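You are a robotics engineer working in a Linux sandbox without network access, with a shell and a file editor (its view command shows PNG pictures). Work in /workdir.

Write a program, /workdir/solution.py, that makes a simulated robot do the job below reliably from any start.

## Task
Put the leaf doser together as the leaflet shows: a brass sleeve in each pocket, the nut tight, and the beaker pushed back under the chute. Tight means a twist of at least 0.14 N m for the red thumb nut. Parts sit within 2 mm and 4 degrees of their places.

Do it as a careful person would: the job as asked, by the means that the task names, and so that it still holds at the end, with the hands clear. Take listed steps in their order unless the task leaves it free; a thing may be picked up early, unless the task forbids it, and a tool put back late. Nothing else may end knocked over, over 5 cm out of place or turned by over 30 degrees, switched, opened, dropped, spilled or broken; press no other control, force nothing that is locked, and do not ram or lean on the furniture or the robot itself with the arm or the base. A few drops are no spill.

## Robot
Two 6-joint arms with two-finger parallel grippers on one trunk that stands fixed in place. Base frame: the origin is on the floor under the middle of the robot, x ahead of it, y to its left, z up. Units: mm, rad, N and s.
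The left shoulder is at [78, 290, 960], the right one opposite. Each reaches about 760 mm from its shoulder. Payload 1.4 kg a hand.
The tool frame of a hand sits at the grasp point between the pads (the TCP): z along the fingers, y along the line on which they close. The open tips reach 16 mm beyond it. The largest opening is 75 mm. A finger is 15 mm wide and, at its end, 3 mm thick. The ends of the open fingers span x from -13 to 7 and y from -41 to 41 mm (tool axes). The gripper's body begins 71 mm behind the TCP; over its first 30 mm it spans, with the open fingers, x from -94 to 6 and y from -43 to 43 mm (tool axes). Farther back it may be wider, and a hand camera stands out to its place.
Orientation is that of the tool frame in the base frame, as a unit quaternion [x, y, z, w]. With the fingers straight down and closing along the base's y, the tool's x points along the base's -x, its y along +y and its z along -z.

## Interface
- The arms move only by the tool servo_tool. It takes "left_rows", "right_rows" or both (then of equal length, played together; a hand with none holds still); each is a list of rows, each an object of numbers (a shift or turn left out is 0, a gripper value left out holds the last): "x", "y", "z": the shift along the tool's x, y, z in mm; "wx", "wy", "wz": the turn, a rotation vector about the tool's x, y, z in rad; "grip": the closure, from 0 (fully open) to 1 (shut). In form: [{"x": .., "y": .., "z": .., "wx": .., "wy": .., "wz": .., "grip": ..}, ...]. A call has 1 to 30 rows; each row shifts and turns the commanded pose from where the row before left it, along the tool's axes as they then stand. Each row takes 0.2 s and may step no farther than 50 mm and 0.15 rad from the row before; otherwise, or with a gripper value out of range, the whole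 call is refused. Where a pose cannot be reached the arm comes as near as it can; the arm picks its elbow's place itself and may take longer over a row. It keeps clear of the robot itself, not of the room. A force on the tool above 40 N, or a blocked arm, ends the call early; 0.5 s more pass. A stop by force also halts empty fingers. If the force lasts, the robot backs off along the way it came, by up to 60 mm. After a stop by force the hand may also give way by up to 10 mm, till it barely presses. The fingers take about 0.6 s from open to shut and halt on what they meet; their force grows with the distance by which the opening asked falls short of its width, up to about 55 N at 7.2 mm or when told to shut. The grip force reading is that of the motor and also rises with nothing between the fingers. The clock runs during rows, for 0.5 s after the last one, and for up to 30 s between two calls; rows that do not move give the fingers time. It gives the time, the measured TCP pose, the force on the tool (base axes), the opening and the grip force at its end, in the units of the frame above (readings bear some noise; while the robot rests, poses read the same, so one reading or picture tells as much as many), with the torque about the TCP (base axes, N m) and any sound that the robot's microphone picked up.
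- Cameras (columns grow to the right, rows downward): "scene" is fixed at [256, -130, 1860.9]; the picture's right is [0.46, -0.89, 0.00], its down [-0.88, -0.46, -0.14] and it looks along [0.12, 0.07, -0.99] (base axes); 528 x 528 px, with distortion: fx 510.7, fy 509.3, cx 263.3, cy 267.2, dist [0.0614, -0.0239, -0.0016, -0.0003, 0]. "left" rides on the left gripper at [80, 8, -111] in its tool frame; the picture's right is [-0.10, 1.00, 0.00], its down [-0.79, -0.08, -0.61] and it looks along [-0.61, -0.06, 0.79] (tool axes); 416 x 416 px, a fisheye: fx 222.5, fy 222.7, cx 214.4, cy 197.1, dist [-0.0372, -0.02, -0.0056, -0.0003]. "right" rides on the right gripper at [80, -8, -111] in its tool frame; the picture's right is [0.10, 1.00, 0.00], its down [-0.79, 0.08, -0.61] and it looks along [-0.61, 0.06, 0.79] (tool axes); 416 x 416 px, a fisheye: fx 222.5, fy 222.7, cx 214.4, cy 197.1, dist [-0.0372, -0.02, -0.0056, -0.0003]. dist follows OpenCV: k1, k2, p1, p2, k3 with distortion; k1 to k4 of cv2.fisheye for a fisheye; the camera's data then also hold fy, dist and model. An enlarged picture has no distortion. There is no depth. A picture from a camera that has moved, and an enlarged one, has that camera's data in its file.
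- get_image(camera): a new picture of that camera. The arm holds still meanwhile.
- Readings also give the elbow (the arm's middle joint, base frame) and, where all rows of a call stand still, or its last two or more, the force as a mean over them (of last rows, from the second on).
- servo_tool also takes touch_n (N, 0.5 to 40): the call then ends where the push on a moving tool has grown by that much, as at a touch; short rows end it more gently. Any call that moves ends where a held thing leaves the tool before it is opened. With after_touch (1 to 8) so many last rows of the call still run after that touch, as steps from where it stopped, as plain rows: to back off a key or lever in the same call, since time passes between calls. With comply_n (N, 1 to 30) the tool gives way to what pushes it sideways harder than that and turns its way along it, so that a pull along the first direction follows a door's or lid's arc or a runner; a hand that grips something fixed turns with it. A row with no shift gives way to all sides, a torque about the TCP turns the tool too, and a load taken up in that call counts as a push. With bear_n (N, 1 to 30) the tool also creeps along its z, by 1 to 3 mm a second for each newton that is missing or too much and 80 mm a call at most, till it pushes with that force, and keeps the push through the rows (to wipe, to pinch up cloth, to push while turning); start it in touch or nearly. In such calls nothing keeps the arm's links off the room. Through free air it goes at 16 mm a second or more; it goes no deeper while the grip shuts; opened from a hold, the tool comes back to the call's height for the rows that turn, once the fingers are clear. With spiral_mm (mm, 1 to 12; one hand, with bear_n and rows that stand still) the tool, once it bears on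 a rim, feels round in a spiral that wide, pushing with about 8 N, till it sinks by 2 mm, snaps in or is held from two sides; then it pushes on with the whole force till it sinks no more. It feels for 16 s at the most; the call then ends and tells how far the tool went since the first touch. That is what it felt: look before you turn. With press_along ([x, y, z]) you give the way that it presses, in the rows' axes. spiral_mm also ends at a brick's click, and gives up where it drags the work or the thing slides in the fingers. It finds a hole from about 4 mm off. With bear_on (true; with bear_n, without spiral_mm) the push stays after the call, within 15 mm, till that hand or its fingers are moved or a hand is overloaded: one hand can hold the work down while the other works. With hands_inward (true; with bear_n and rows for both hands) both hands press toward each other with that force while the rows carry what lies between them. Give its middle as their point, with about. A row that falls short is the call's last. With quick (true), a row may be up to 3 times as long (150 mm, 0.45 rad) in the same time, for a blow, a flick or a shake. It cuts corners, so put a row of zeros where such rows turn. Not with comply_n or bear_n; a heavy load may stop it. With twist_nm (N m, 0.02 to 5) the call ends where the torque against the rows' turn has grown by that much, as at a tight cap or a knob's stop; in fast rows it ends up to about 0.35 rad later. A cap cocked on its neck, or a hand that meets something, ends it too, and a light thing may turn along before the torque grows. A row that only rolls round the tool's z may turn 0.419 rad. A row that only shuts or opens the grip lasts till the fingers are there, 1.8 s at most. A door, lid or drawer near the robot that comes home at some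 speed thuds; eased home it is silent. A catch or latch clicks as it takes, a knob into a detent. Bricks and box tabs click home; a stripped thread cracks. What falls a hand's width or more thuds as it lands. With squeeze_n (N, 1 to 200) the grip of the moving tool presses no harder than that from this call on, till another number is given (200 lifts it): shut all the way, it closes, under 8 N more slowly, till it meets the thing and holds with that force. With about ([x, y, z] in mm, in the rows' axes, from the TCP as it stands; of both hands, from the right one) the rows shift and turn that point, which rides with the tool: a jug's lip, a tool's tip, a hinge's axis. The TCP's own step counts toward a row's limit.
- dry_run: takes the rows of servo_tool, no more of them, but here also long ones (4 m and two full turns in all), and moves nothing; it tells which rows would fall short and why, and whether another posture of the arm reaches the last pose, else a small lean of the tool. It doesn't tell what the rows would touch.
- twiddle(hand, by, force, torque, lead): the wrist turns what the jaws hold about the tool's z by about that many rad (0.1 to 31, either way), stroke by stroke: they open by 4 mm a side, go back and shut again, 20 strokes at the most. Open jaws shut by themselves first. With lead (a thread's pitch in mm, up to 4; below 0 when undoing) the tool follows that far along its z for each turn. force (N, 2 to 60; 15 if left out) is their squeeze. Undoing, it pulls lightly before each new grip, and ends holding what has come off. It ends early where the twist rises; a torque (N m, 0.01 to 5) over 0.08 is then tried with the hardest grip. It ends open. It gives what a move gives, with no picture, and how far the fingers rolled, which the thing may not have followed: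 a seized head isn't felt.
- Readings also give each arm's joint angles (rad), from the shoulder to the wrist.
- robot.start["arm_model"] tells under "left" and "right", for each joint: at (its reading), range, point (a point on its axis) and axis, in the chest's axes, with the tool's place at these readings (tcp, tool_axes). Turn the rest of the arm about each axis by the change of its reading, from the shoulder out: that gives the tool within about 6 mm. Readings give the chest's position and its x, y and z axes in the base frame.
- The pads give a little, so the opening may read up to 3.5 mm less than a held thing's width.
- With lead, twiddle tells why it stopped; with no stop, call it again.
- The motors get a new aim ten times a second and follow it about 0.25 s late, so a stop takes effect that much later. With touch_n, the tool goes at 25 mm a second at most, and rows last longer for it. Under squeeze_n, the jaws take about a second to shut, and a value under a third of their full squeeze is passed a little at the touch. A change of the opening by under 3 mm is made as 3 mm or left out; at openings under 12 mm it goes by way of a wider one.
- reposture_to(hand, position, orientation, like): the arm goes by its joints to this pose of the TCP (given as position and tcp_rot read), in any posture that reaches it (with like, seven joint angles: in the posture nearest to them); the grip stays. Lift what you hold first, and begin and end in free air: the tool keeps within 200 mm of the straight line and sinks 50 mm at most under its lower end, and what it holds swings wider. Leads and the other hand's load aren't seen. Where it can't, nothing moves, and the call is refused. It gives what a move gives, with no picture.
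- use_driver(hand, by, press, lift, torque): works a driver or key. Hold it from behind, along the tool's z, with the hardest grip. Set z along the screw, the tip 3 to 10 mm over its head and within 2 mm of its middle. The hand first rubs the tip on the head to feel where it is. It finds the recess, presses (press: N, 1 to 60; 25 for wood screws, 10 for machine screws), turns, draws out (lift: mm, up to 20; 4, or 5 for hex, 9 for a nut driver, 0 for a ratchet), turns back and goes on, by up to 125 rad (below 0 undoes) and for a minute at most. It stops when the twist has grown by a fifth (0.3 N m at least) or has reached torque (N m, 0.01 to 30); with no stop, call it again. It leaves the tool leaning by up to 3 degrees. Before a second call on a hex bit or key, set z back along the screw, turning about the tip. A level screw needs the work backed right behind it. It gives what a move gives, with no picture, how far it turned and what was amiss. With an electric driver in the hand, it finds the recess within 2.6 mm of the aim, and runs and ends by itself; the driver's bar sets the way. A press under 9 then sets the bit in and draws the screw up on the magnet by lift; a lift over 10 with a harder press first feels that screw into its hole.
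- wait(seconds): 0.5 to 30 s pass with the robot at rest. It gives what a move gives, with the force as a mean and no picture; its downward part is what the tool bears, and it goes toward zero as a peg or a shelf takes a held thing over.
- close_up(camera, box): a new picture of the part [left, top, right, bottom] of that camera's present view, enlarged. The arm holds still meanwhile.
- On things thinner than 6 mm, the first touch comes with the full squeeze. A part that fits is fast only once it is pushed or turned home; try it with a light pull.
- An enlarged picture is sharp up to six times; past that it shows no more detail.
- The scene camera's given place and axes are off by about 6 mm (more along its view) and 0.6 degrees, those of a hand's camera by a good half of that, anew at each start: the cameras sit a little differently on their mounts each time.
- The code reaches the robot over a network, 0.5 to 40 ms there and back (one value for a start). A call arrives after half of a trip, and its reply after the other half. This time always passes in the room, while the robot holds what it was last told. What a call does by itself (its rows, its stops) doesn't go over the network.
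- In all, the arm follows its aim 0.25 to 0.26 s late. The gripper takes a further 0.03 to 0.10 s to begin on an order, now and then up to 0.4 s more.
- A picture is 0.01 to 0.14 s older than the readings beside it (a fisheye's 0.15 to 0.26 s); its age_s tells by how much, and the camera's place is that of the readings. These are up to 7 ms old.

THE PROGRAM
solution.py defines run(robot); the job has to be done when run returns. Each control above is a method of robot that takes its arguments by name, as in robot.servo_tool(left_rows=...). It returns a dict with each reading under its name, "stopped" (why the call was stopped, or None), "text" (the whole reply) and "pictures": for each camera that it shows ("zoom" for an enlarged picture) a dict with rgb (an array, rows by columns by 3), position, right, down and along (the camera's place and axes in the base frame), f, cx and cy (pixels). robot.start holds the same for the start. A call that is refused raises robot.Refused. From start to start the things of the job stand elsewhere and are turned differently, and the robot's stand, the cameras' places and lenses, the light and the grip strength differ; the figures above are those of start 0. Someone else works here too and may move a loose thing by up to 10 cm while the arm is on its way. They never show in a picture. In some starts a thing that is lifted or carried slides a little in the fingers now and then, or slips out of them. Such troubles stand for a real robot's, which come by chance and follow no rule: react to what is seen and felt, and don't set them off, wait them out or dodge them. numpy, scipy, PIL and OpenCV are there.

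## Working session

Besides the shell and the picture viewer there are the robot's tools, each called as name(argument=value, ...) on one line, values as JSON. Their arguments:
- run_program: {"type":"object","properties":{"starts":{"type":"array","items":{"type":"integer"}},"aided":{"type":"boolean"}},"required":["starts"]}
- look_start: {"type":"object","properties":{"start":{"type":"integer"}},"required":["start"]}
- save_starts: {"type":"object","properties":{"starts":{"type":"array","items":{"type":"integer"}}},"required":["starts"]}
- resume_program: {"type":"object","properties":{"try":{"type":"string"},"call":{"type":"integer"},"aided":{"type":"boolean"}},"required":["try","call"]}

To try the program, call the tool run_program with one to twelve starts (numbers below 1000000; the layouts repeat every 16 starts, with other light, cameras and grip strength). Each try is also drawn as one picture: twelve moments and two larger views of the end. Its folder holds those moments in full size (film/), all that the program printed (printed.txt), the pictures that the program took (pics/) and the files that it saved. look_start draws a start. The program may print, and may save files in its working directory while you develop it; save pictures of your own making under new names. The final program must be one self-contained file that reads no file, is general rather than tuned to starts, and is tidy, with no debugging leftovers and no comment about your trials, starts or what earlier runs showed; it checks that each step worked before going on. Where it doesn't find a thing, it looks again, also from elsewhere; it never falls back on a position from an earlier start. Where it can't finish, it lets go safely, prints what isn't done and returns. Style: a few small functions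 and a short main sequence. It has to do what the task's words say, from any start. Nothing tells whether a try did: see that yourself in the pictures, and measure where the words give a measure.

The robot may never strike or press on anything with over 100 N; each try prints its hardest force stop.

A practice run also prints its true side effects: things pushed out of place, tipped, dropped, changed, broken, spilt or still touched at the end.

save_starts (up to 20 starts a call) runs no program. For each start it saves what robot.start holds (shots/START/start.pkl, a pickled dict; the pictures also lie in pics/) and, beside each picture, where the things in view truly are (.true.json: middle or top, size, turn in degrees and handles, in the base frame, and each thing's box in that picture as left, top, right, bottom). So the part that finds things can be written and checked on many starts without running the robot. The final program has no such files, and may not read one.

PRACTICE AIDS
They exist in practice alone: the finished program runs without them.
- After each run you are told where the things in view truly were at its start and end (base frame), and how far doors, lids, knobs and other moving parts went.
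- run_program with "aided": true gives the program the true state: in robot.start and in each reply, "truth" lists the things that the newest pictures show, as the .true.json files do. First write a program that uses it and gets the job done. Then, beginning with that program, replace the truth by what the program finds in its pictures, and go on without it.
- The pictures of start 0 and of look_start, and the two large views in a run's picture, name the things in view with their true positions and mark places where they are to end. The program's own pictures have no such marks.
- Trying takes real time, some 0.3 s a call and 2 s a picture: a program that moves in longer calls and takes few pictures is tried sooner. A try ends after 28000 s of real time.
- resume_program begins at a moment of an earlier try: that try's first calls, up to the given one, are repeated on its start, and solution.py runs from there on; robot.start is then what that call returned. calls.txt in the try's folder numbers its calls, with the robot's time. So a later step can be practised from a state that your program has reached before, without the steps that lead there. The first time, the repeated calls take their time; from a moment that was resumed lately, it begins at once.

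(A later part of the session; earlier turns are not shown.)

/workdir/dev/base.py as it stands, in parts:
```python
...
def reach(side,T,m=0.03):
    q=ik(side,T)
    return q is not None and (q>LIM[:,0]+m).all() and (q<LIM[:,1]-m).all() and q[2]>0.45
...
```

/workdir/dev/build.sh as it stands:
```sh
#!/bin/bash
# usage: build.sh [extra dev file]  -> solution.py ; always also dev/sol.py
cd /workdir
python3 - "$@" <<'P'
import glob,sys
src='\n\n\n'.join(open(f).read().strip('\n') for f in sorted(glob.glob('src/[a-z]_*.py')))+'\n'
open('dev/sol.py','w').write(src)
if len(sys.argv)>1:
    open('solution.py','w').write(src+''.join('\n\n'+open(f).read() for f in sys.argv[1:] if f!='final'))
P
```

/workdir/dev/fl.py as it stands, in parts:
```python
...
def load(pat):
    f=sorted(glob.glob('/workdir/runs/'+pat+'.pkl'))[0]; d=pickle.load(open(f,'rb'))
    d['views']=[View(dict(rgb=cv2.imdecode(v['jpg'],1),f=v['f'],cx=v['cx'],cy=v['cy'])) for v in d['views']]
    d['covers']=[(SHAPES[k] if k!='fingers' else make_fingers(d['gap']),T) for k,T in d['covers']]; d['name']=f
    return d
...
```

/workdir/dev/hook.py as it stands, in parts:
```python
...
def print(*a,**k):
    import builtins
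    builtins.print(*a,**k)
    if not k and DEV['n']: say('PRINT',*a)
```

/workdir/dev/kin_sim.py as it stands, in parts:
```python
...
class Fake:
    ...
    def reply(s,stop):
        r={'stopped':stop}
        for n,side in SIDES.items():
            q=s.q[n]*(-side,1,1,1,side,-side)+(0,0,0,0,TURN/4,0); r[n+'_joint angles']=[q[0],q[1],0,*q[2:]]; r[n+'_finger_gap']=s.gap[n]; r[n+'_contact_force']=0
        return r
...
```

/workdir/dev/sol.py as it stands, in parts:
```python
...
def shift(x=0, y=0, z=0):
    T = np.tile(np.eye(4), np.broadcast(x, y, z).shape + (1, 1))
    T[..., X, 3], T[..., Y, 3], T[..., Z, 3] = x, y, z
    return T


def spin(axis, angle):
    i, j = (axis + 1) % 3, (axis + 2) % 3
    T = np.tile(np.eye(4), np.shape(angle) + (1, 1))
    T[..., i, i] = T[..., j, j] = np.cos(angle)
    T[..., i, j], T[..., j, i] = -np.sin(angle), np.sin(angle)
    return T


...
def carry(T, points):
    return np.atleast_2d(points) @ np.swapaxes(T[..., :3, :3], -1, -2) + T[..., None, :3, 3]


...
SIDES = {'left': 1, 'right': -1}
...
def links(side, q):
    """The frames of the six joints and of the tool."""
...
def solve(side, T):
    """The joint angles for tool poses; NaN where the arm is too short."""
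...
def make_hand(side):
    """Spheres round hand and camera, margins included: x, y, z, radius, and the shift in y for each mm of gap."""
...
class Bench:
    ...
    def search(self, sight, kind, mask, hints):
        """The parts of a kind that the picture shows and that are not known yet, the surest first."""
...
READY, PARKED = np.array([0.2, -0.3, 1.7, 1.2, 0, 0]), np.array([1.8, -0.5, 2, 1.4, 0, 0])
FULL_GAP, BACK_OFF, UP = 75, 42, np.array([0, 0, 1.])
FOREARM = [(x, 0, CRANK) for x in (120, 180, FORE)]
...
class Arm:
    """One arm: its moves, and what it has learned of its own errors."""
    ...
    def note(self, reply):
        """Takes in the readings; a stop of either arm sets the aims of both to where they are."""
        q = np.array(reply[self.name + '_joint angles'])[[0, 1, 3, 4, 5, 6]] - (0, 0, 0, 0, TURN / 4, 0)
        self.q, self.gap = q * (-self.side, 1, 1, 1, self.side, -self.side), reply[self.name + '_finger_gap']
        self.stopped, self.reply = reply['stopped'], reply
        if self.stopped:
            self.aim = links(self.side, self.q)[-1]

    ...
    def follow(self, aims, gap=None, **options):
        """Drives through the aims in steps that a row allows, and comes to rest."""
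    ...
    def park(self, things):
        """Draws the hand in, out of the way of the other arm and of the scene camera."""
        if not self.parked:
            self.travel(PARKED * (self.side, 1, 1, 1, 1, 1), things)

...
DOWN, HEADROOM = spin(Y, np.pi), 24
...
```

```bash
cd /workdir; cat > dev/body.py <<'P'
import pickle,re,glob,collections
exec(open('/workdir/dev/sol.py').read())
np.set_printoptions(precision=0,suppress=True,linewidth=200)
D=sum((pickle.load(open(f,'rb')) for f in glob.glob('/workdir/runs/*/body.pkl')),[])
good,bad=[],[]; why=collections.Counter()
for side,qs,text in D:
    m=re.search(r'\(row (\d+): ([^;]*);',text)
    k=int(m.group(1))-1 if m else 30
    good+=[(side,q) for q in qs[:k]]
    if m:
        why[m.group(2)]+=1
        if 'body' in m.group(2): bad.append((side,qs[k],qs[k-1]))
print(why,len(good),len(bad))
if __name__=='__main__':
  for side,q,q0 in bad[:70]:
    F=links(side,q); m=np.array([1,side,1]); cam=carry(F[-1],(89,8*side,-123))[0]
    print(side,'tcp',F[-1][:3,3]*m,'cam',cam*m,'j6',F[5][:3,3]*m,'j4',F[3][:3,3]*m,'rack',carry(F[-1],(-86,0,-87))[0]*m,'q',np.degrees(q))
P
python3 dev/body.py
```

```text
Counter({"the arm would meet the robot's body": 150, 'the arm would meet the other arm': 4}) 19243 150
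1 tcp [318. 435. 872.] cam [169. 421. 845.] j6 [188. 418. 984.] j4 [ 141.  375. 1021.] rack [277. 431. 987.] q [ 43. -16. 169. -33. -31.  16.]
1 tcp [206. -75. 836.] cam [207.  71. 877.] j6 [203.  -7. 994.] j4 [ 185.   32. 1053.] rack [207. -89. 957.] q [-65.  17. 125.   1. -14.  18.]
1 tcp [258. 242. 893.] cam [130. 277. 968.] j6 [ 230.  249. 1062.] j4 [ 201.  258. 1130.] rack [ 300.  234. 1007.] q [-17. -26. 145.  36.   2.  -5.]
1 tcp [255. -58. 941.] cam [125. -21. 872.] j6 [  99.  -32. 1009.] j4 [  92.   34. 1043.] rack [ 182.  -49. 1039.] q [-83.  14. 133. -30.  71. -22.]
1 tcp [ 280. -135.  789.] cam [168. -69. 867.] j6 [ 258. -123.  959.] j4 [ 248. -101. 1029.] rack [ 321. -154.  903.] q [-65.  48.  82.  32.  14. -36.]
1 tcp [175. 318. 966.] cam [ 30. 360. 985.] j6 [  92.  358. 1111.] j4 [  86.  347. 1184.] rack [ 176.  336. 1087.] q [ 61. -53. 142.  81. -46.  65.]
1 tcp [252. 143. 789.] cam [151.  67. 872.] j6 [239. 130. 960.] j4 [ 237.  132. 1034.] rack [291. 174. 901.] q [-43.  12. 139.  27.  21. -83.]
1 tcp [261.  23. 929.] cam [122.  36. 868.] j6 [ 108.   24. 1007.] j4 [ 100.   72. 1063.] rack [ 194.   22. 1032.] q [-80.   4. 140.  -4.  74. -46.]
1 tcp [303.  38. 867.] cam [173. 115. 847.] j6 [192.  95. 985.] j4 [ 158.  148. 1024.] rack [271.  53. 984.] q [-57.   1. 155. -34.  26. -15.]
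1 tcp [216. 289. 832.] cam [171. 160. 900.] j6 [ 206.  252. 1000.] j4 [ 208.  252. 1074.] rack [226. 324. 949.] q [-18. -17. 154.  44.  28. -93.]
1 tcp [287. 225. 831.] cam [140. 232. 868.] j6 [214. 225. 987.] j4 [ 174.  244. 1046.] rack [297. 225. 953.] q [-26. -19. 163.  -1.  17. -21.]
1 tcp [ 318. -161.  761.] cam [ 171. -138.  731.] j6 [ 185. -152.  870.] j4 [ 173. -109.  929.] rack [ 274. -160.  875.] q [-75.  57.  90.  -4.  59. -47.]
1 tcp [196. 301. 862.] cam [126. 392. 962.] j6 [ 199.  296. 1034.] j4 [ 187.  296. 1107.] rack [238. 252. 966.] q [ -2. -30. 153.  48.  -9.  46.]
1 tcp [280. -16. 928.] cam [153.  43. 867.] j6 [ 133.   27. 1005.] j4 [ 115.   93. 1032.] rack [ 213.   -4. 1029.] q [-75.   6. 147. -41.  56. -12.]
1 tcp [197. 490. 766.] cam [ 47. 487. 743.] j6 [ 69. 496. 881.] j4 [ 69. 490. 955.] rack [159. 502. 882.] q [ 87.  25. 155.  -5. -62.  77.]
1 tcp [228.  72. 783.] cam [178. 212. 814.] j6 [199. 145. 936.] j4 [167. 181. 992.] rack [231.  67. 905.] q [-48.   8. 162. -30. -13.  14.]
1 tcp [224. 159. 764.] cam [143. 225. 875.] j6 [242. 146. 935.] j4 [ 235.  153. 1008.] rack [285. 117. 861.] q [-40.  14. 145.  14.   1.  -5.]
1 tcp [ 363. -168.  779.] cam [269. -81. 697.] j6 [236. -65. 832.] j4 [204.   1. 837.] rack [ 299. -117.  869.] q [-64.  64. 113. -83.  25.  -1.]
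1 tcp [196.  28. 833.] cam [111. -30. 946.] j6 [ 211.   49. 1003.] j4 [ 211.   50. 1078.] rack [251.  81. 929.] q [ -59.   13.  124.   42.    6. -100.]
1 tcp [283. -20. 898.] cam [160.  58. 853.] j6 [149.  35. 991.] j4 [ 128.   98. 1023.] rack [ 227.   -8. 1006.] q [-71.   8. 147. -40.  44. -10.]
1 tcp [ 313. -175.  888.] cam [ 167. -166.  844.] j6 [ 169. -187.  982.] j4 [ 162. -155. 1049.] rack [ 258. -186.  997.] q [-77.  51.  70.  33.  69. -57.]
1 tcp [273. -72. 912.] cam [169.  29. 865.] j6 [ 163.   22. 1005.] j4 [ 139.   87. 1031.] rack [ 230.  -35. 1021.] q [-70.   9. 144. -42.  27.  -9.]
1 tcp [296. -74. 833.] cam [168.   1. 867.] j6 [226. -43. 987.] j4 [ 208.   -5. 1048.] rack [301. -81. 955.] q [-64.  26. 114.   5.  24. -28.]
1 tcp [214. 168. 892.] cam [110. 243. 974.] j6 [ 197.  180. 1063.] j4 [ 177.  197. 1132.] rack [ 255.  143. 1004.] q [-41. -24. 144.  39.   3.  -8.]
1 tcp [274. 279. 785.] cam [149. 306. 867.] j6 [254. 282. 956.] j4 [ 227.  284. 1025.] rack [322. 272. 898.] q [ -5.  -2. 157.   3.  -1.   3.]
1 tcp [ 324. -232.  765.] cam [ 177. -209.  732.] j6 [ 189. -219.  872.] j4 [ 178. -175.  930.] rack [ 278. -229.  878.] q [-76.  70.  62.  10.  60. -47.]
1 tcp [264. 529. 801.] cam [163. 432. 862.] j6 [232. 495. 967.] j4 [ 207.  467. 1031.] rack [284. 551. 920.] q [ 49.   8. 145.  -3.  -1.   1.]
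1 tcp [216. 199. 751.] cam [224. 350. 767.] j6 [229. 292. 895.] j4 [232. 292. 969.] rack [227. 205. 872.] q [ -3.  18. 160.   4. -48.  85.]
1 tcp [219.  65. 738.] cam [216. 217. 738.] j6 [216. 173. 872.] j4 [177. 205. 926.] rack [222.  84. 859.] q [-39.  34. 163. -60. -37.  31.]
1 tcp [274. -44. 841.] cam [173.  69. 852.] j6 [201.  25. 981.] j4 [ 176.   74. 1030.] rack [263. -37. 963.] q [-63.  14. 137. -20.  14. -10.]
1 tcp [231. 376. 799.] cam [199. 294. 923.] j6 [213. 427. 962.] j4 [ 209.  424. 1036.] rack [227. 466. 882.] q [ 40.   1. 151.  24.  -7. -46.]
1 tcp [188. 287. 878.] cam [ 153.  214. 1007.] j6 [ 194.  344. 1040.] j4 [ 194.  344. 1114.] rack [208. 377. 958.] q [ 18. -26. 149.  57.  -5. -57.]
1 tcp [252. 407. 947.] cam [112. 356. 976.] j6 [ 177.  375. 1099.] j4 [ 135.  348. 1153.] rack [ 255.  409. 1070.] q [ 33. -44. 147.  34.  -7.   7.]
1 tcp [226. 316. 772.] cam [242. 424. 877.] j6 [222. 303. 944.] j4 [ 222.  303. 1018.] rack [219. 247. 873.] q [  1.  -1. 159.  21. -10.  96.]
1 tcp [297. -89. 913.] cam [168. -47. 844.] j6 [143. -57. 982.] j4 [ 127.   11. 1007.] rack [ 225.  -78. 1011.] q [-77.  25. 128. -44.  63. -15.]
1 tcp [ 196. -157.  851.] cam [260. -31. 796.] j6 [260. -22. 936.] j4 [225.  35. 967.] rack [ 225. -102.  956.] q [-58.  35. 125. -45. -54.  19.]
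1 tcp [293. 232. 835.] cam [146. 203. 863.] j6 [213. 208. 986.] j4 [ 178.  229. 1048.] rack [295. 229. 957.] q [-31. -16. 161.   2.  30. -35.]
-1 tcp [ 334. -110.  764.] cam [ 201. -143.  701.] j6 [ 188. -159.  839.] j4 [ 192. -175.  912.] rack [ 270. -133.  865.] q [ 74.  73.  60.  60. -79. 102.]
-1 tcp [ 308. -129.  783.] cam [211. -22. 736.] j6 [202. -30. 876.] j4 [174.  34. 900.] rack [265. -92. 892.] q [ 67.  47. 129. -67. -22.   5.]
-1 tcp [208. 110. 867.] cam [ 95. 209. 886.] j6 [ 136.  165. 1013.] j4 [ 110.  210. 1066.] rack [204. 112. 989.] q [ 61. -32. 164.   4. -17.  16.]
-1 tcp [227. 395. 812.] cam [183. 319. 935.] j6 [213. 450. 974.] j4 [ 210.  447. 1048.] rack [233. 485. 894.] q [-44.   2. 146.  29.   8.  34.]
-1 tcp [291.  59. 874.] cam [139.  44. 867.] j6 [180.  16. 998.] j4 [ 174.   29. 1071.] rack [268.  32. 991.] q [ 67.  15. 124.  31. -58.  64.]
-1 tcp [ 249. -213.  936.] cam [ 157. -125.  853.] j6 [ 115. -118.  987.] j4 [105. -45. 991.] rack [ 178. -170. 1025.] q [ 82.  36. 115. -57. -46.  -3.]
-1 tcp [190. 255. 777.] cam [ 99. 262. 899.] j6 [232. 257. 944.] j4 [ 231.  257. 1018.] rack [275. 258. 866.] q [ 14.   2. 156.  21.   0.  15.]
-1 tcp [314. 115. 788.] cam [171.  64. 804.] j6 [232.  61. 930.] j4 [ 226.   70. 1003.] rack [312.  96. 909.] q [ 54.  24. 131.  16. -48.  69.]
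-1 tcp [234. 250. 971.] cam [ 84. 246. 995.] j6 [ 148.  227. 1118.] j4 [ 116.  253. 1180.] rack [ 233.  235. 1093.] q [ 40. -48. 142.  52. -33.  30.]
-1 tcp [217. 387. 818.] cam [115. 482. 879.] j6 [182. 417. 984.] j4 [ 179.  414. 1058.] rack [241. 369. 936.] q [-44. -10. 154.  33.  30. -82.]
-1 tcp [178. 359. 963.] cam [  33.  348. 1007.] j6 [ 113.  359. 1122.] j4 [  89.  333. 1187.] rack [ 193.  369. 1084.] q [-48. -55. 141.  65.  25. -32.]
-1 tcp [314. 120. 834.] cam [165. 120. 862.] j6 [231. 106. 985.] j4 [ 207.  133. 1049.] rack [316. 111. 956.] q [ 49.   4. 143.   4. -35.  40.]
-1 tcp [211. 125. 955.] cam [120. 247. 949.] j6 [ 138.  214. 1084.] j4 [  97.  260. 1125.] rack [ 196.  145. 1075.] q [ 48. -55. 156.  23.   2.  -1.]
-1 tcp [166. 405. 769.] cam [ 84. 406. 898.] j6 [220. 408. 933.] j4 [ 223.  410. 1007.] rack [257. 412. 851.] q [-34.   9. 152.  21.  -2. -30.]
-1 tcp [247.  47. 812.] cam [106.  16. 860.] j6 [190.  20. 972.] j4 [ 188.   23. 1046.] rack [267.  42. 933.] q [ 65.  20. 123.  33. -36.  77.]
-1 tcp [269. 105. 844.] cam [120.  85. 865.] j6 [182.  80. 990.] j4 [ 172.   98. 1061.] rack [267.  97. 966.] q [ 61.   4. 140.  20. -44.  63.]
-1 tcp [316. 387. 815.] cam [171. 404. 857.] j6 [247. 392. 973.] j4 [ 210.  373. 1034.] rack [329. 387. 937.] q [-26.  -4. 157.  -7.  18. -24.]
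-1 tcp [224.  15. 809.] cam [226. 147. 884.] j6 [222.  44. 979.] j4 [ 208.   67. 1048.] rack [225. -27. 924.] q [ 58.  15. 131.  13.  12. -28.]
-1 tcp [259. 110. 750.] cam [166. 139. 866.] j6 [290. 103. 919.] j4 [287. 106. 993.] rack [337.  93. 843.] q [ 41.  28. 128.  20.  -2.  28.]
-1 tcp [202. 287. 861.] cam [161. 175. 955.] j6 [ 199.  285. 1033.] j4 [ 195.  285. 1107.] rack [217. 344. 968.] q [  6. -27. 151.  53. -16.  80.]
-1 tcp [192. -50. 810.] cam [ 54. -48. 872.] j6 [148. -53. 976.] j4 [ 146.  -46. 1049.] rack [224. -50. 928.] q [ 76.  29. 109.  36. -29.  76.]
-1 tcp [200. 330. 826.] cam [123. 262. 938.] j6 [212. 354. 996.] j4 [ 203.  351. 1069.] rack [247. 390. 922.] q [-20. -16. 155.  35.  -1.  29.]
-1 tcp [196. 133. 857.] cam [145.  89. 993.] j6 [ 241.  189. 1013.] j4 [ 242.  189. 1087.] rack [260. 210. 927.] q [ 31.  -4. 141.  44.  10.  81.]
-1 tcp [219. 157. 948.] cam [122. 267. 986.] j6 [ 169.  208. 1104.] j4 [ 133.  238. 1162.] rack [ 227.  149. 1069.] q [ 40. -42. 144.  38.   4.  -4.]
-1 tcp [221. 108. 795.] cam [157. 209. 889.] j6 [219. 111. 967.] j4 [ 206.  126. 1038.] rack [256.  61. 902.] q [ 50.   7. 143.  14.   1.  -4.]
-1 tcp [175.  -9. 875.] cam [ 70.  83. 933.] j6 [ 136.   22. 1039.] j4 [ 127.   53. 1106.] rack [197. -26. 994.] q [ 75.   3. 129.  22. -18.  32.]
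-1 tcp [320. 119. 780.] cam [169. 137. 785.] j6 [215. 122. 916.] j4 [183. 159. 972.] rack [303. 116. 901.] q [ 49.  19. 156. -36. -35.  30.]
-1 tcp [ 201. -187.  850.] cam [232. -43. 888.] j6 [ 213. -116. 1006.] j4 [ 198.  -76. 1066.] rack [ 200. -198.  972.] q [ 70.  35.  94.  15.  18. -23.]
-1 tcp [226. 182. 872.] cam [ 75. 190. 887.] j6 [ 130.  180. 1015.] j4 [ 112.  212. 1079.] rack [218. 181. 994.] q [ 59. -35. 161.  24. -40.  48.]
-1 tcp [273. 436. 880.] cam [123. 418. 864.] j6 [ 152.  417. 1001.] j4 [ 116.  371. 1046.] rack [240. 433. 998.] q [-52. -32. 169.  -9.  36. -24.]
-1 tcp [203. -23. 849.] cam [261. 104. 909.] j6 [ 220.   21. 1014.] j4 [ 207.   44. 1084.] rack [192. -50. 967.] q [ 60.  13. 122.  24.  24. -47.]
-1 tcp [174. 402. 971.] cam [  87.  290. 1025.] j6 [ 143.  357. 1134.] j4 [ 111.  335. 1198.] rack [ 188.  422. 1091.] q [-34. -50. 138.  60. -11.  18.]
-1 tcp [275. 303. 805.] cam [177. 186. 808.] j6 [232. 199. 936.] j4 [ 235.  197. 1010.] rack [284. 271. 923.] q [ 30.  10. 151.  23. -55.  78.]
```

```bash
cd /workdir; cat > dev/body2.py <<'P'
__name__='x'
exec(open('/workdir/dev/body.py').read())
def pts(L):
    out=[]
    for side,q,*_ in L:
        h=make_hand(side) if 0 else H[side]; F=links(side,q); P=np.vstack([carry(F[-1],h[:,:3]+np.outer(h[:,4]*75,(0,1,0))),carry(F[2],FOREARM)]); out.append(P*(1,side,1))
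    return np.array(out)
H={s:make_hand(s) for s in (1,-1)}; R=np.r_[H[1][:,3],[48]*3]
G=pts(good[::3]); B=pts(bad)
def clear(P,bx,bz,r,h):
    box=np.maximum(P[...,0]-bx,P[...,2]-bz)
    a,b=np.hypot(P[...,0]-60,P[...,1]-300)-r,P[...,2]-h
    cyl=np.where((a>0)&(b>0),np.hypot(a,b),np.maximum(a,b))
    return (box-R).min(1),(cyl-R).min(1)
for p in [(141,838,55,1000),(145,843,60,1000),(148,846,65,1010),(150,848,70,1015),(152,850,75,1020)]:
    g=np.minimum(*clear(G,*p)); b=np.minimum(*clear(B,*p)); print(p,'good excluded',(g<0).sum(),'bad missed',(b>0).sum(),np.sort(b)[::-1][:12])
b=np.minimum(*clear(B,*p))
for i in np.argsort(-b)[:6]:
    side,q,_=bad[i]; F=links(side,q); m=np.array([1,side,1]); print('%.0f'%b[i],'tcp',F[-1][:3,3]*m,'cam',carry(F[-1],(89,8*side,-123))[0]*m,'j6',F[5][:3,3]*m,'j4',F[3][:3,3]*m,'q',np.degrees(q))
P
python3 dev/body2.py
```

```text
Counter({"the arm would meet the robot's body": 150, 'the arm would meet the other arm': 4}) 19243 150
(141, 838, 55, 1000) good excluded 75 bad missed 83 [28. 26. 25. 22. 20. 20. 20. 20. 19. 19. 18. 17.]
(145, 843, 60, 1000) good excluded 95 bad missed 69 [24. 22. 21. 18. 16. 15. 15. 15. 14. 14. 13. 13.]
(148, 846, 65, 1010) good excluded 140 bad missed 58 [21. 19. 18. 15. 13. 12. 12. 12. 11. 11. 10. 10.]
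(150, 848, 70, 1015) good excluded 174 bad missed 44 [19. 17. 16. 13. 11. 10. 10. 10.  9.  9.  8.  8.]
(152, 850, 75, 1020) good excluded 208 bad missed 37 [17. 15. 14. 11.  9.  8.  8.  7.  7.  7.  6.  6.]
17 tcp [249.  -5. 817.] cam [276.  55. 954.] j6 [221. -73. 973.] j4 [ 224.  -81. 1046.] q [ 67.  40.  91.  56.  -8. -43.]
15 tcp [208.   9. 777.] cam [293. 134. 770.] j6 [268. 107. 905.] j4 [252. 121. 975.] q [ 43.  27. 138.  -1.  55. -69.]
14 tcp [213. 415. 806.] cam [273. 287. 860.] j6 [243. 370. 969.] j4 [ 250.  373. 1042.] q [-21.   2. 148.  36. -33.  98.]
11 tcp [ 212. -202.  790.] cam [277. -70. 827.] j6 [ 242. -136.  946.] j4 [ 227. -102. 1010.] q [-67.  48.  86.  16. -27.  38.]
9 tcp [203. -23. 849.] cam [261. 104. 909.] j6 [ 220.   21. 1014.] j4 [ 207.   44. 1084.] q [ 60.  13. 122.  24.  24. -47.]
8 tcp [175.  -9. 875.] cam [ 70.  83. 933.] j6 [ 136.   22. 1039.] j4 [ 127.   53. 1106.] q [ 75.   3. 129.  22. -18.  32.]
```

```bash
cd /workdir; cat > dev/x_sync.py <<'P'
def run(robot):
    import re
    np.set_printoptions(precision=1,suppress=True,linewidth=200)
    arms=[]; arms+=[Arm(robot,n,arms) for n in SIDES]
    for arm in arms: arm.follow([READY*(arm.side,1,1,1,1,1)],FULL_GAP); arm.park([])
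    for arm in arms:
        home=READY*(arm.side,1,1,1,1,1)
        def check(tag):
            arm.follow([home+.1,home]); print(tag,(solve(arm.side,arm.aim)-arm.q)*1000,arm.q*1000)
        check('before')
        for how in ('like','none'):
            T=shift(300,60*arm.side,860)@spin(Y,-1.15)@DOWN
            arm.follow([solve(arm.side,shift(60,0,50)@T)])
            arm.follow(solve(arm.side,shift(*np.outer((60,0,50),np.linspace(1,0,6)))@T)); print(re.findall('.*out of reach.*',arm.reply['text']),list(arm.reply))
            pose=links(arm.side,arm.q)[-1]; t=arm.reply['time_s']; print('pose',pose[:3,3],arm.reply[arm.name+'_position'])
            pose=shift(z=8)@pose
            try:
                r=robot.reposture_to(hand=arm.name,position=pose[:3,3].tolist(),orientation=Rotation.from_matrix(pose[:3,:3]).as_quat().tolist(),**({'like':arm.reply[arm.name+'_joint angles']} if how=='like' else {}))
                print(r['time_s']-t,r['stopped'],r[arm.name+'_position'],r['text'][-300:]); arm.note(r); arm.aim=pose
            except robot.Refused as e: print('refused',e)
            check('after')
        arm.park([])
P
dev/build.sh dev/x_sync.py
```

```text
(no output)
```

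run_program(starts=[10])

```text
start 10: the program ran to its end; ended at 65 s after 24 calls; force stops 0; side effects: none; picture: runs/027_start10/film.png
truly, at the start (base frame, mm): copper chute middle [500.0, 113.0, 759.0], turned 172.0 degrees; dosing wheel middle [691.0, 175.0, 761.0], turned -51.0 degrees; brass dosing sleeve middle [511.0, 174.0, 755.0], turned 148.0 degrees; brass dosing sleeve middle [542.0, 224.0, 755.0], turned -7.0 degrees; brass dosing sleeve middle [618.0, 346.0, 745.0], turned 142.0 degrees; brass dosing sleeve middle [525.0, 356.0, 745.0], turned 64.0 degrees; brass dosing sleeve middle [549.0, 275.0, 755.0], turned -94.0 degrees; wheel cover middle [647.0, -232.0, 754.0], turned -98.0 degrees; steel hopper middle [665.0, -350.0, 797.0], turned -90.0 degrees; hopper lid middle [511.0, -403.0, 754.0], turned 68.0 degrees; catch beaker middle [521.0, -260.0, 761.0], turned -90.0 degrees; red thumb nut middle [764.0, -361.0, 745.0], turned -82.0 degrees
truly, at the end (base frame, mm): copper chute middle [500.0, 113.0, 759.0], turned 172.0 degrees; dosing wheel middle [691.0, 175.0, 761.0], turned -51.0 degrees; brass dosing sleeve middle [511.0, 174.0, 755.0], turned 148.0 degrees; brass dosing sleeve middle [542.0, 224.0, 755.0], turned -7.0 degrees; brass dosing sleeve middle [618.0, 346.0, 745.0], turned 142.0 degrees; brass dosing sleeve middle [525.0, 356.0, 745.0], turned 64.0 degrees; brass dosing sleeve middle [549.0, 275.0, 755.0], turned -94.0 degrees; wheel cover middle [647.0, -232.0, 754.0], turned -98.0 degrees; steel hopper middle [665.0, -350.0, 797.0], turned -90.0 degrees; hopper lid middle [511.0, -403.0, 754.0], turned 68.0 degrees; catch beaker middle [521.0, -260.0, 761.0], turned -90.0 degrees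; red thumb nut middle [764.0, -361.0, 745.0], turned -82.0 degrees

chest position: [0.1, 0.2, 960.1]
chest axes: [[1.0, 0.0, 0.0], [0.0, 1.0, 0.0], [0.0, 0.0, 1.0]]
after [ -9.1  -8.5  -5.5 -15.5  -2.1 -10.3] [ 209.  -291.  1705.  1216.     2.2   10. ]
before [ -3.  -13.8  -0.1 -13.   -7.2  -4.7] [-197.  -286.  1700.  1213.     6.8    5. ]
["right hand out of reach, approached as far as the arm can: row 5 (row 5: the arm would meet the robot's body; short by 15.0 mm and 0.0 rad)"] ['stopped', 'text', 'time_s', 'left_position', 'left_tcp_rot', 'left_contact_force', 'left_torque', 'left_finger_gap', 'left_gripper_force', 'left_joint angles', 'left_elbow', 'right_position', 'right_tcp_rot', 'right_contact_force', 'right_torque', 'right_finger_gap', 'right_gripper_force', 'right_joint angles', 'right_elbow', 'right hand out of reach, approached as far as the arm can', "right joints allow a turn about the tool's z of", 'chest position', 'chest axes', 'pictures']
pose [324.3 -58.3 881.6] [324.4, -58.2, 881.9]
0.7999999999999972 None [322.8, -61.3, 883.1] [1.0, -1.2, -2.4]
right_torque: [0.08, 0.0, 0.04]
right_finger_gap: 75.1
right_gripper_force: 0.0
right_joint angles: [1.073, 0.082, 0.0, 2.517, -0.258, 2.494, 0.641]
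right_elbow: [80.0, -262.9, 1223.0]
chest position: [0.1, 0.2, 960.1]
chest axes: [[1.0, 0.0, 0.0], [0.0, 1.0, 0.0], [0.0, 0.0, 1.0]]
after [ -4.9  -5.1 -10.1 -10.   -4.9  -8.7] [-195.  -295.  1710.  1210.     4.8    9. ]
["right hand out of reach, approached as far as the arm can: row 5 (row 5: the arm would meet the robot's body; short by 14.0 mm and 0.0 rad)"] ['stopped', 'text', 'time_s', 'left_position', 'left_tcp_rot', 'left_contact_force', 'left_torque', 'left_finger_gap', 'left_gripper_force', 'left_joint angles', 'left_elbow', 'right_position', 'right_tcp_rot', 'right_contact_force', 'right_torque', 'right_finger_gap', 'right_gripper_force', 'right_joint angles', 'right_elbow', 'right hand out of reach, approached as far as the arm can', "right joints allow a turn about the tool's z of", 'chest position', 'chest axes', 'pictures']
pose [324.5 -59.2 881.6] [324.5, -59.2, 881.4]
0.7999999999999972 None [323.2, -63.5, 882.9] 2, -0.6, -2.1]
right_torque: [0.06, -0.08, -0.03]
right_finger_gap: 75.1
right_gripper_force: 0.1
right_joint angles: [1.066, 0.077, 0.0, 2.522, -0.257, 2.489, 0.642]
right_elbow: [78.9, -264.8, 1223.2]
chest position: [0.1, 0.2, 960.1]
chest axes: [[1.0, 0.0, 0.0], [0.0, 1.0, 0.0], [0.0, 0.0, 1.0]]
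after [ -5.8   0.4  -9.3 -15.8  -7.1 -10.1] [-194.  -300.  1709.  1216.     6.8   10. ]
```

```bash
cd /workdir; cat >> dev/body2.py <<'P'
p=(141,838,55,1000); b=np.minimum(*clear(B,*p)); cb,cc=clear(B,*p)
for i in np.argsort(-b)[:40]:
    side,q,q0=bad[i]; F=links(side,q); m=np.array([1,side,1]); P=B[i]
    box=np.maximum(P[...,0]-p[0],P[...,2]-p[1])-R; a,bb=np.hypot(P[...,0]-60,P[...,1]-300)-p[2],P[...,2]-p[3]; cyl=np.where((a>0)&(bb>0),np.hypot(a,bb),np.maximum(a,bb))-R
    k=np.minimum(box,cyl).argmin(); h=H[side]
    print('%.0f'%b[i],'box' if cb[i]<cc[i] else 'cyl','sphere',h[k,:4] if k<len(h) else k,'at',P[k],'tcp',F[-1][:3,3]*m,'q',np.degrees(q))
P
python3 dev/body2.py | tail -40
```

```text
28 box sphere [-86.  35. -79.  13.] at [182. -86. 878.] tcp [249.  -5. 817.] q [ 67.  40.  91.  56.  -8. -43.]
26 box sphere [ 6.  3. 16.  1.] at [168.  21. 763.] tcp [208.   9. 777.] q [ 43.  27. 138.  -1.  55. -69.]
25 box sphere [-51.  -2. -38.   4.] at [169. 417. 866.] tcp [213. 415. 806.] q [-21.   2. 148.  36. -33.  98.]
22 box sphere [  7. -30. -65.   5.] at [ 169. -133.  836.] tcp [ 212. -202.  790.] q [-67.  48.  86.  16. -27.  38.]
20 box sphere [  89.   -8. -123.   29.] at [ 75. 190. 887.] tcp [226. 182. 872.] q [ 59. -35. 161.  24. -40.  48.]
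20 box sphere [ 6.  3. 16.  1.] at [153. -43. 859.] tcp [175.  -9. 875.] q [ 75.   3. 129.  22. -18.  32.]
20 box sphere [-18.   0.   0.   1.] at [162. -24. 858.] tcp [203. -23. 849.] q [ 60.  13. 122.  24.  24. -47.]
20 box sphere [-5. -0. 14.  1.] at [156. -79. 859.] tcp [194. -74. 873.] q [-73.  50.  60.  78.   2.  14.]
19 box sphere [ 6.  0. 16.  1.] at [152. 130. 858.] tcp [189. 119. 870.] q [ 26.  -1. 140.  49.  53. -98.]
19 box sphere [ 6.  3. 16.  1.] at [161. 217. 856.] tcp [200. 215. 875.] q [ 44. -18. 144.  49.  -3. -40.]
18 box sphere [  7. -16. -32.   3.] at [162. 383. 854.] tcp [198. 425. 825.] q [ 41. -10. 150.  34. -13.  66.]
17 box sphere [ 6. -5.  2.  1.] at [159. 156. 855.] tcp [196. 133. 857.] q [ 31.  -4. 141.  44.  10.  81.]
17 box sphere [ 6. -3. 16.  1.] at [149.   3. 856.] tcp [183. -19. 873.] q [-73.  23. 101.  53.  -2.  44.]
16 box sphere [  7.  15. -30.   3.] at [160. 285. 856.] tcp [216. 289. 832.] q [-18. -17. 154.  44.  28. -93.]
16 box sphere [  4.  14. -30.   3.] at [160. 290. 856.] tcp [212. 306. 831.] q [ 17. -24. 158.  41.   2. -85.]
16 box sphere [6. 4. 7. 1.] at [158. 409. 855.] tcp [199. 398. 862.] q [ 11. -34. 159.  37.  36. -57.]
16 box sphere [  7. -16. -32.   3.] at [160.  88. 855.] tcp [197. 127. 823.] q [-49.   8. 134.  36.  -0. -14.]
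16 box sphere [  6.   8. -12.   2.] at [ 159. -168.  855.] tcp [ 201. -187.  850.] q [ 70.  35.  94.  15.  18. -23.]
16 box sphere [ 6. -3. 16.  1.] at [130. 165. 855.] tcp [171. 162. 871.] q [-55. -16. 143.  46.  -5.  36.]
16 cyl sphere [  7. -30. -65.   5.] at [131. 273. 923.] tcp [196. 301. 862.] q [ -2. -30. 153.  48.  -9.  46.]
15 box sphere [  7.  30. -65.   5.] at [162. 250. 834.] tcp [225. 290. 776.] q [ -11.    3.  155.   30.   21. -110.]
15 box sphere [  6. -11. -21.   2.] at [159. 158. 854.] tcp [210. 146. 846.] q [-21. -27. 168.   6. -43.  46.]
15 box sphere 161 at [204.   1. 837.] tcp [ 363. -168.  779.] q [-64.  64. 113. -83.  25.  -1.]
15 box sphere [  7.  26. -56.   5.] at [161. 365. 856.] tcp [216. 405. 805.] q [-37.  -6. 153.  27.  17. -69.]
15 cyl sphere [  89.   -8. -123.   29.] at [ 42. 203. 891.] tcp [189. 163. 891.] q [ 81. -39. 160.  35. -51.  55.]
14 box sphere [  7. -21. -44.   4.] at [159. 212. 853.] tcp [186. 154. 816.] q [ 56. -12. 156.  23. -21.  56.]
14 box sphere [  7.  26. -56.   5.] at [159.  42. 857.] tcp [224.  15. 809.] q [ 58.  15. 131.  13.  12. -28.]
14 box sphere 161 at [174.  34. 900.] tcp [ 308. -129.  783.] q [ 67.  47. 129. -67. -22.   5.]
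14 box sphere [  7. -21. -44.   4.] at [159. 218. 856.] tcp [214. 179. 827.] q [-11.  -9. 156.  27. -46.  78.]
14 box sphere [  7. -24. -50.   4.] at [159. 404. 852.] tcp [227. 395. 812.] q [-44.   2. 146.  29.   8.  34.]
14 cyl sphere [  89.   -8. -123.   29.] at [ 95. 209. 886.] tcp [208. 110. 867.] q [ 61. -32. 164.   4. -17.  16.]
13 box sphere [  7. -30. -65.   5.] at [160. 340. 834.] tcp [226. 316. 772.] q [  1.  -1. 159.  21. -10.  96.]
13 box sphere [  6.  11. -21.   2.] at [157.  60. 852.] tcp [196.  28. 833.] q [ -59.   13.  124.   42.    6. -100.]
13 box sphere [  89.    8. -123.   29.] at [  83. -184.  880.] tcp [ 229. -155.  851.] q [-79.  60.  48.  79.  43. -94.]
12 cyl sphere [  89.    8. -123.   29.] at [141. 353. 949.] tcp [201. 294. 823.] q [-15.  -8. 151.  37.   3.  28.]
12 box sphere 161 at [150. -73. 898.] tcp [ 331. -181.  870.] q [ 76.  57. 102. -75. -63.  -8.]
12 box sphere [  7. -30. -65.   5.] at [159.  63. 851.] tcp [207.  -9. 814.] q [-50.  14. 142.  -9. -40.  44.]
12 box sphere 161 at [201. 342. 870.] tcp [285. 215. 712.] q [ 17.  57. 159. -59. -72.  58.]
12 box sphere [  7. -29. -62.   5.] at [156.  23. 855.] tcp [213.  62. 796.] q [-57.  15. 132.  20.   4. -18.]
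12 box sphere [  89.   -8. -123.   29.] at [115. 482. 879.] tcp [217. 387. 818.] q [-44. -10. 154.  33.  30. -82.]
```

```bash
cd /workdir; awk '$1>=237 && $1<=252' runs/025_start9/log.txt | cut -c1-220; cat dev/fm.py; python3 - <<'P'
import glob,cv2,numpy as np
fs=[f for f in sorted(glob.glob('/workdir/runs/025_start9/fits/*.jpg')) if int(f.split('/')[-1][:3]) in (39,43,48,237,241,243,246) ]
ims=[cv2.resize(cv2.imread(f),(400,400)) for f in fs][:12]
while len(ims)%4: ims.append(ims[0]*0)
cv2.imwrite('/workdir/pics/a.png',np.vstack([np.hstack(ims[i:i+4]) for i in range(0,len(ims),4)]))
P
```

```text
237   fit l held sleeve 0.61 [-1.8 -0.1 -0.4 -0.2 -0.1  0. ] sd [3.  1.  2.5 1.7 4.6 1.7] -> [0.3 0.1 0.1 0.3 0.2 1.7]
237 taken 28.3 [-0.5  0.1  1.8  0.1  0.   0.2]
240   app [ 2.3 -0.8 -5. ] q [  1.1  19.1 -20.6  11.5   1.3   2.2] F [-0.3, 0.5, 0.7]
242   fit l held sleeve 0.56 [ 0.9 -0.1  0.   0.1 -0.2  0. ] sd [3.1 1.  2.5 1.7 4.6 1.7] -> [1.  0.3 0.3 1.  1.2 1.7]
242   fit l stand 0.58 [-0.4  2.7 -1.4  0.4  0.1  0.1] sd [3.2 4.  3.5 0.7 0.5 0.5] -> [0.5 0.7 0.3 0.3 0.2 0.4]
242   fit l wheel 0.32 [ 0.1 -0.2 -0.2 -0.2  0.1 -0. ] sd [0.4 0.4 0.4 0.3 0.3 2.9] -> [0.3 0.2 0.2 0.2 0.2 2.9]
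242 HIGH [ 3.2 -2.3 40.8]
243   app [ 0.7 -2.1 -3.6] q [ -2.1  14.7 -21.6  19.3   0.1   4.1] F [-0.1, -0.5, 0.3]
244   fit l held sleeve 0.46 [ 2.1 -0.1  0.9  0.6 -4.2  0. ] sd [ 9.2  2.9  7.5  5.2 13.8  5.2] -> [7.  1.1 1.7 2.6 4.5 5.2]
244   fit l wheel 0.20 [ 0.1 -0.1  0.1 -0.1  0.   0. ] sd [0.7 0.6 0.8 0.3 0.3 2.9] -> [0.5 0.5 0.2 0.2 0.2 2.9]
244 HOVER [ 1.6 -2.5 34.2]
245   app [ 1.9 -1.8  1.6] q [ -2.2   8.7 -22.7  13.9   9.3  -2.3] F [0.7, -0.9, 0.3]
246   fit l held sleeve 0.00 [ 0.  0. -0. -0. -0. -0.] sd [ 9.1  2.8  7.5  5.2 13.8  5.2] -> [ 9.1  2.8  7.5  5.2 13.8  5.2]
246 PRINT sleeve: the sleeve is not in the fingers; trying again
250   app [3.5 5.1 1.6] q [ 4.5 -4.6 -8.6  0.9  8.7 10. ] F [-0.3, 0.4, 0.9]
251   app [5.4 2.1 4.3] q [  0.5  -4.6 -12.2  -3.6 -10.3   1. ] F [-1.2, -0.9, 3.7]
251 SET [5.9 2.2 0.4]
import sys,glob,cv2,numpy as np
# fm.py run from to [size] : montage of fit overlays
run,a,b=sys.argv[1],int(sys.argv[2]),int(sys.argv[3]); size=int(sys.argv[4]) if len(sys.argv)>4 else 300; pat=sys.argv[5] if len(sys.argv)>5 else ''
F=[f for r in sorted(glob.glob('/workdir/runs/'+run)) for f in sorted(glob.glob(r+'/fits/*%s*.jpg'%pat)) if a<=int(f.split('/')[-1].split('_')[0])<=b]
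n=min(len(F),1500//size); I=[cv2.resize(cv2.imread(f),(size,size),interpolation=cv2.INTER_AREA) for f in F[:n*(1300//size)]]; I+=[0*I[0]]*(-len(I)%n)
cv2.imwrite('/workdir/pics/a.png',np.vstack([np.hstack(I[i:i+n]) for i in range(0,len(I),n)])); print(len(F))
```

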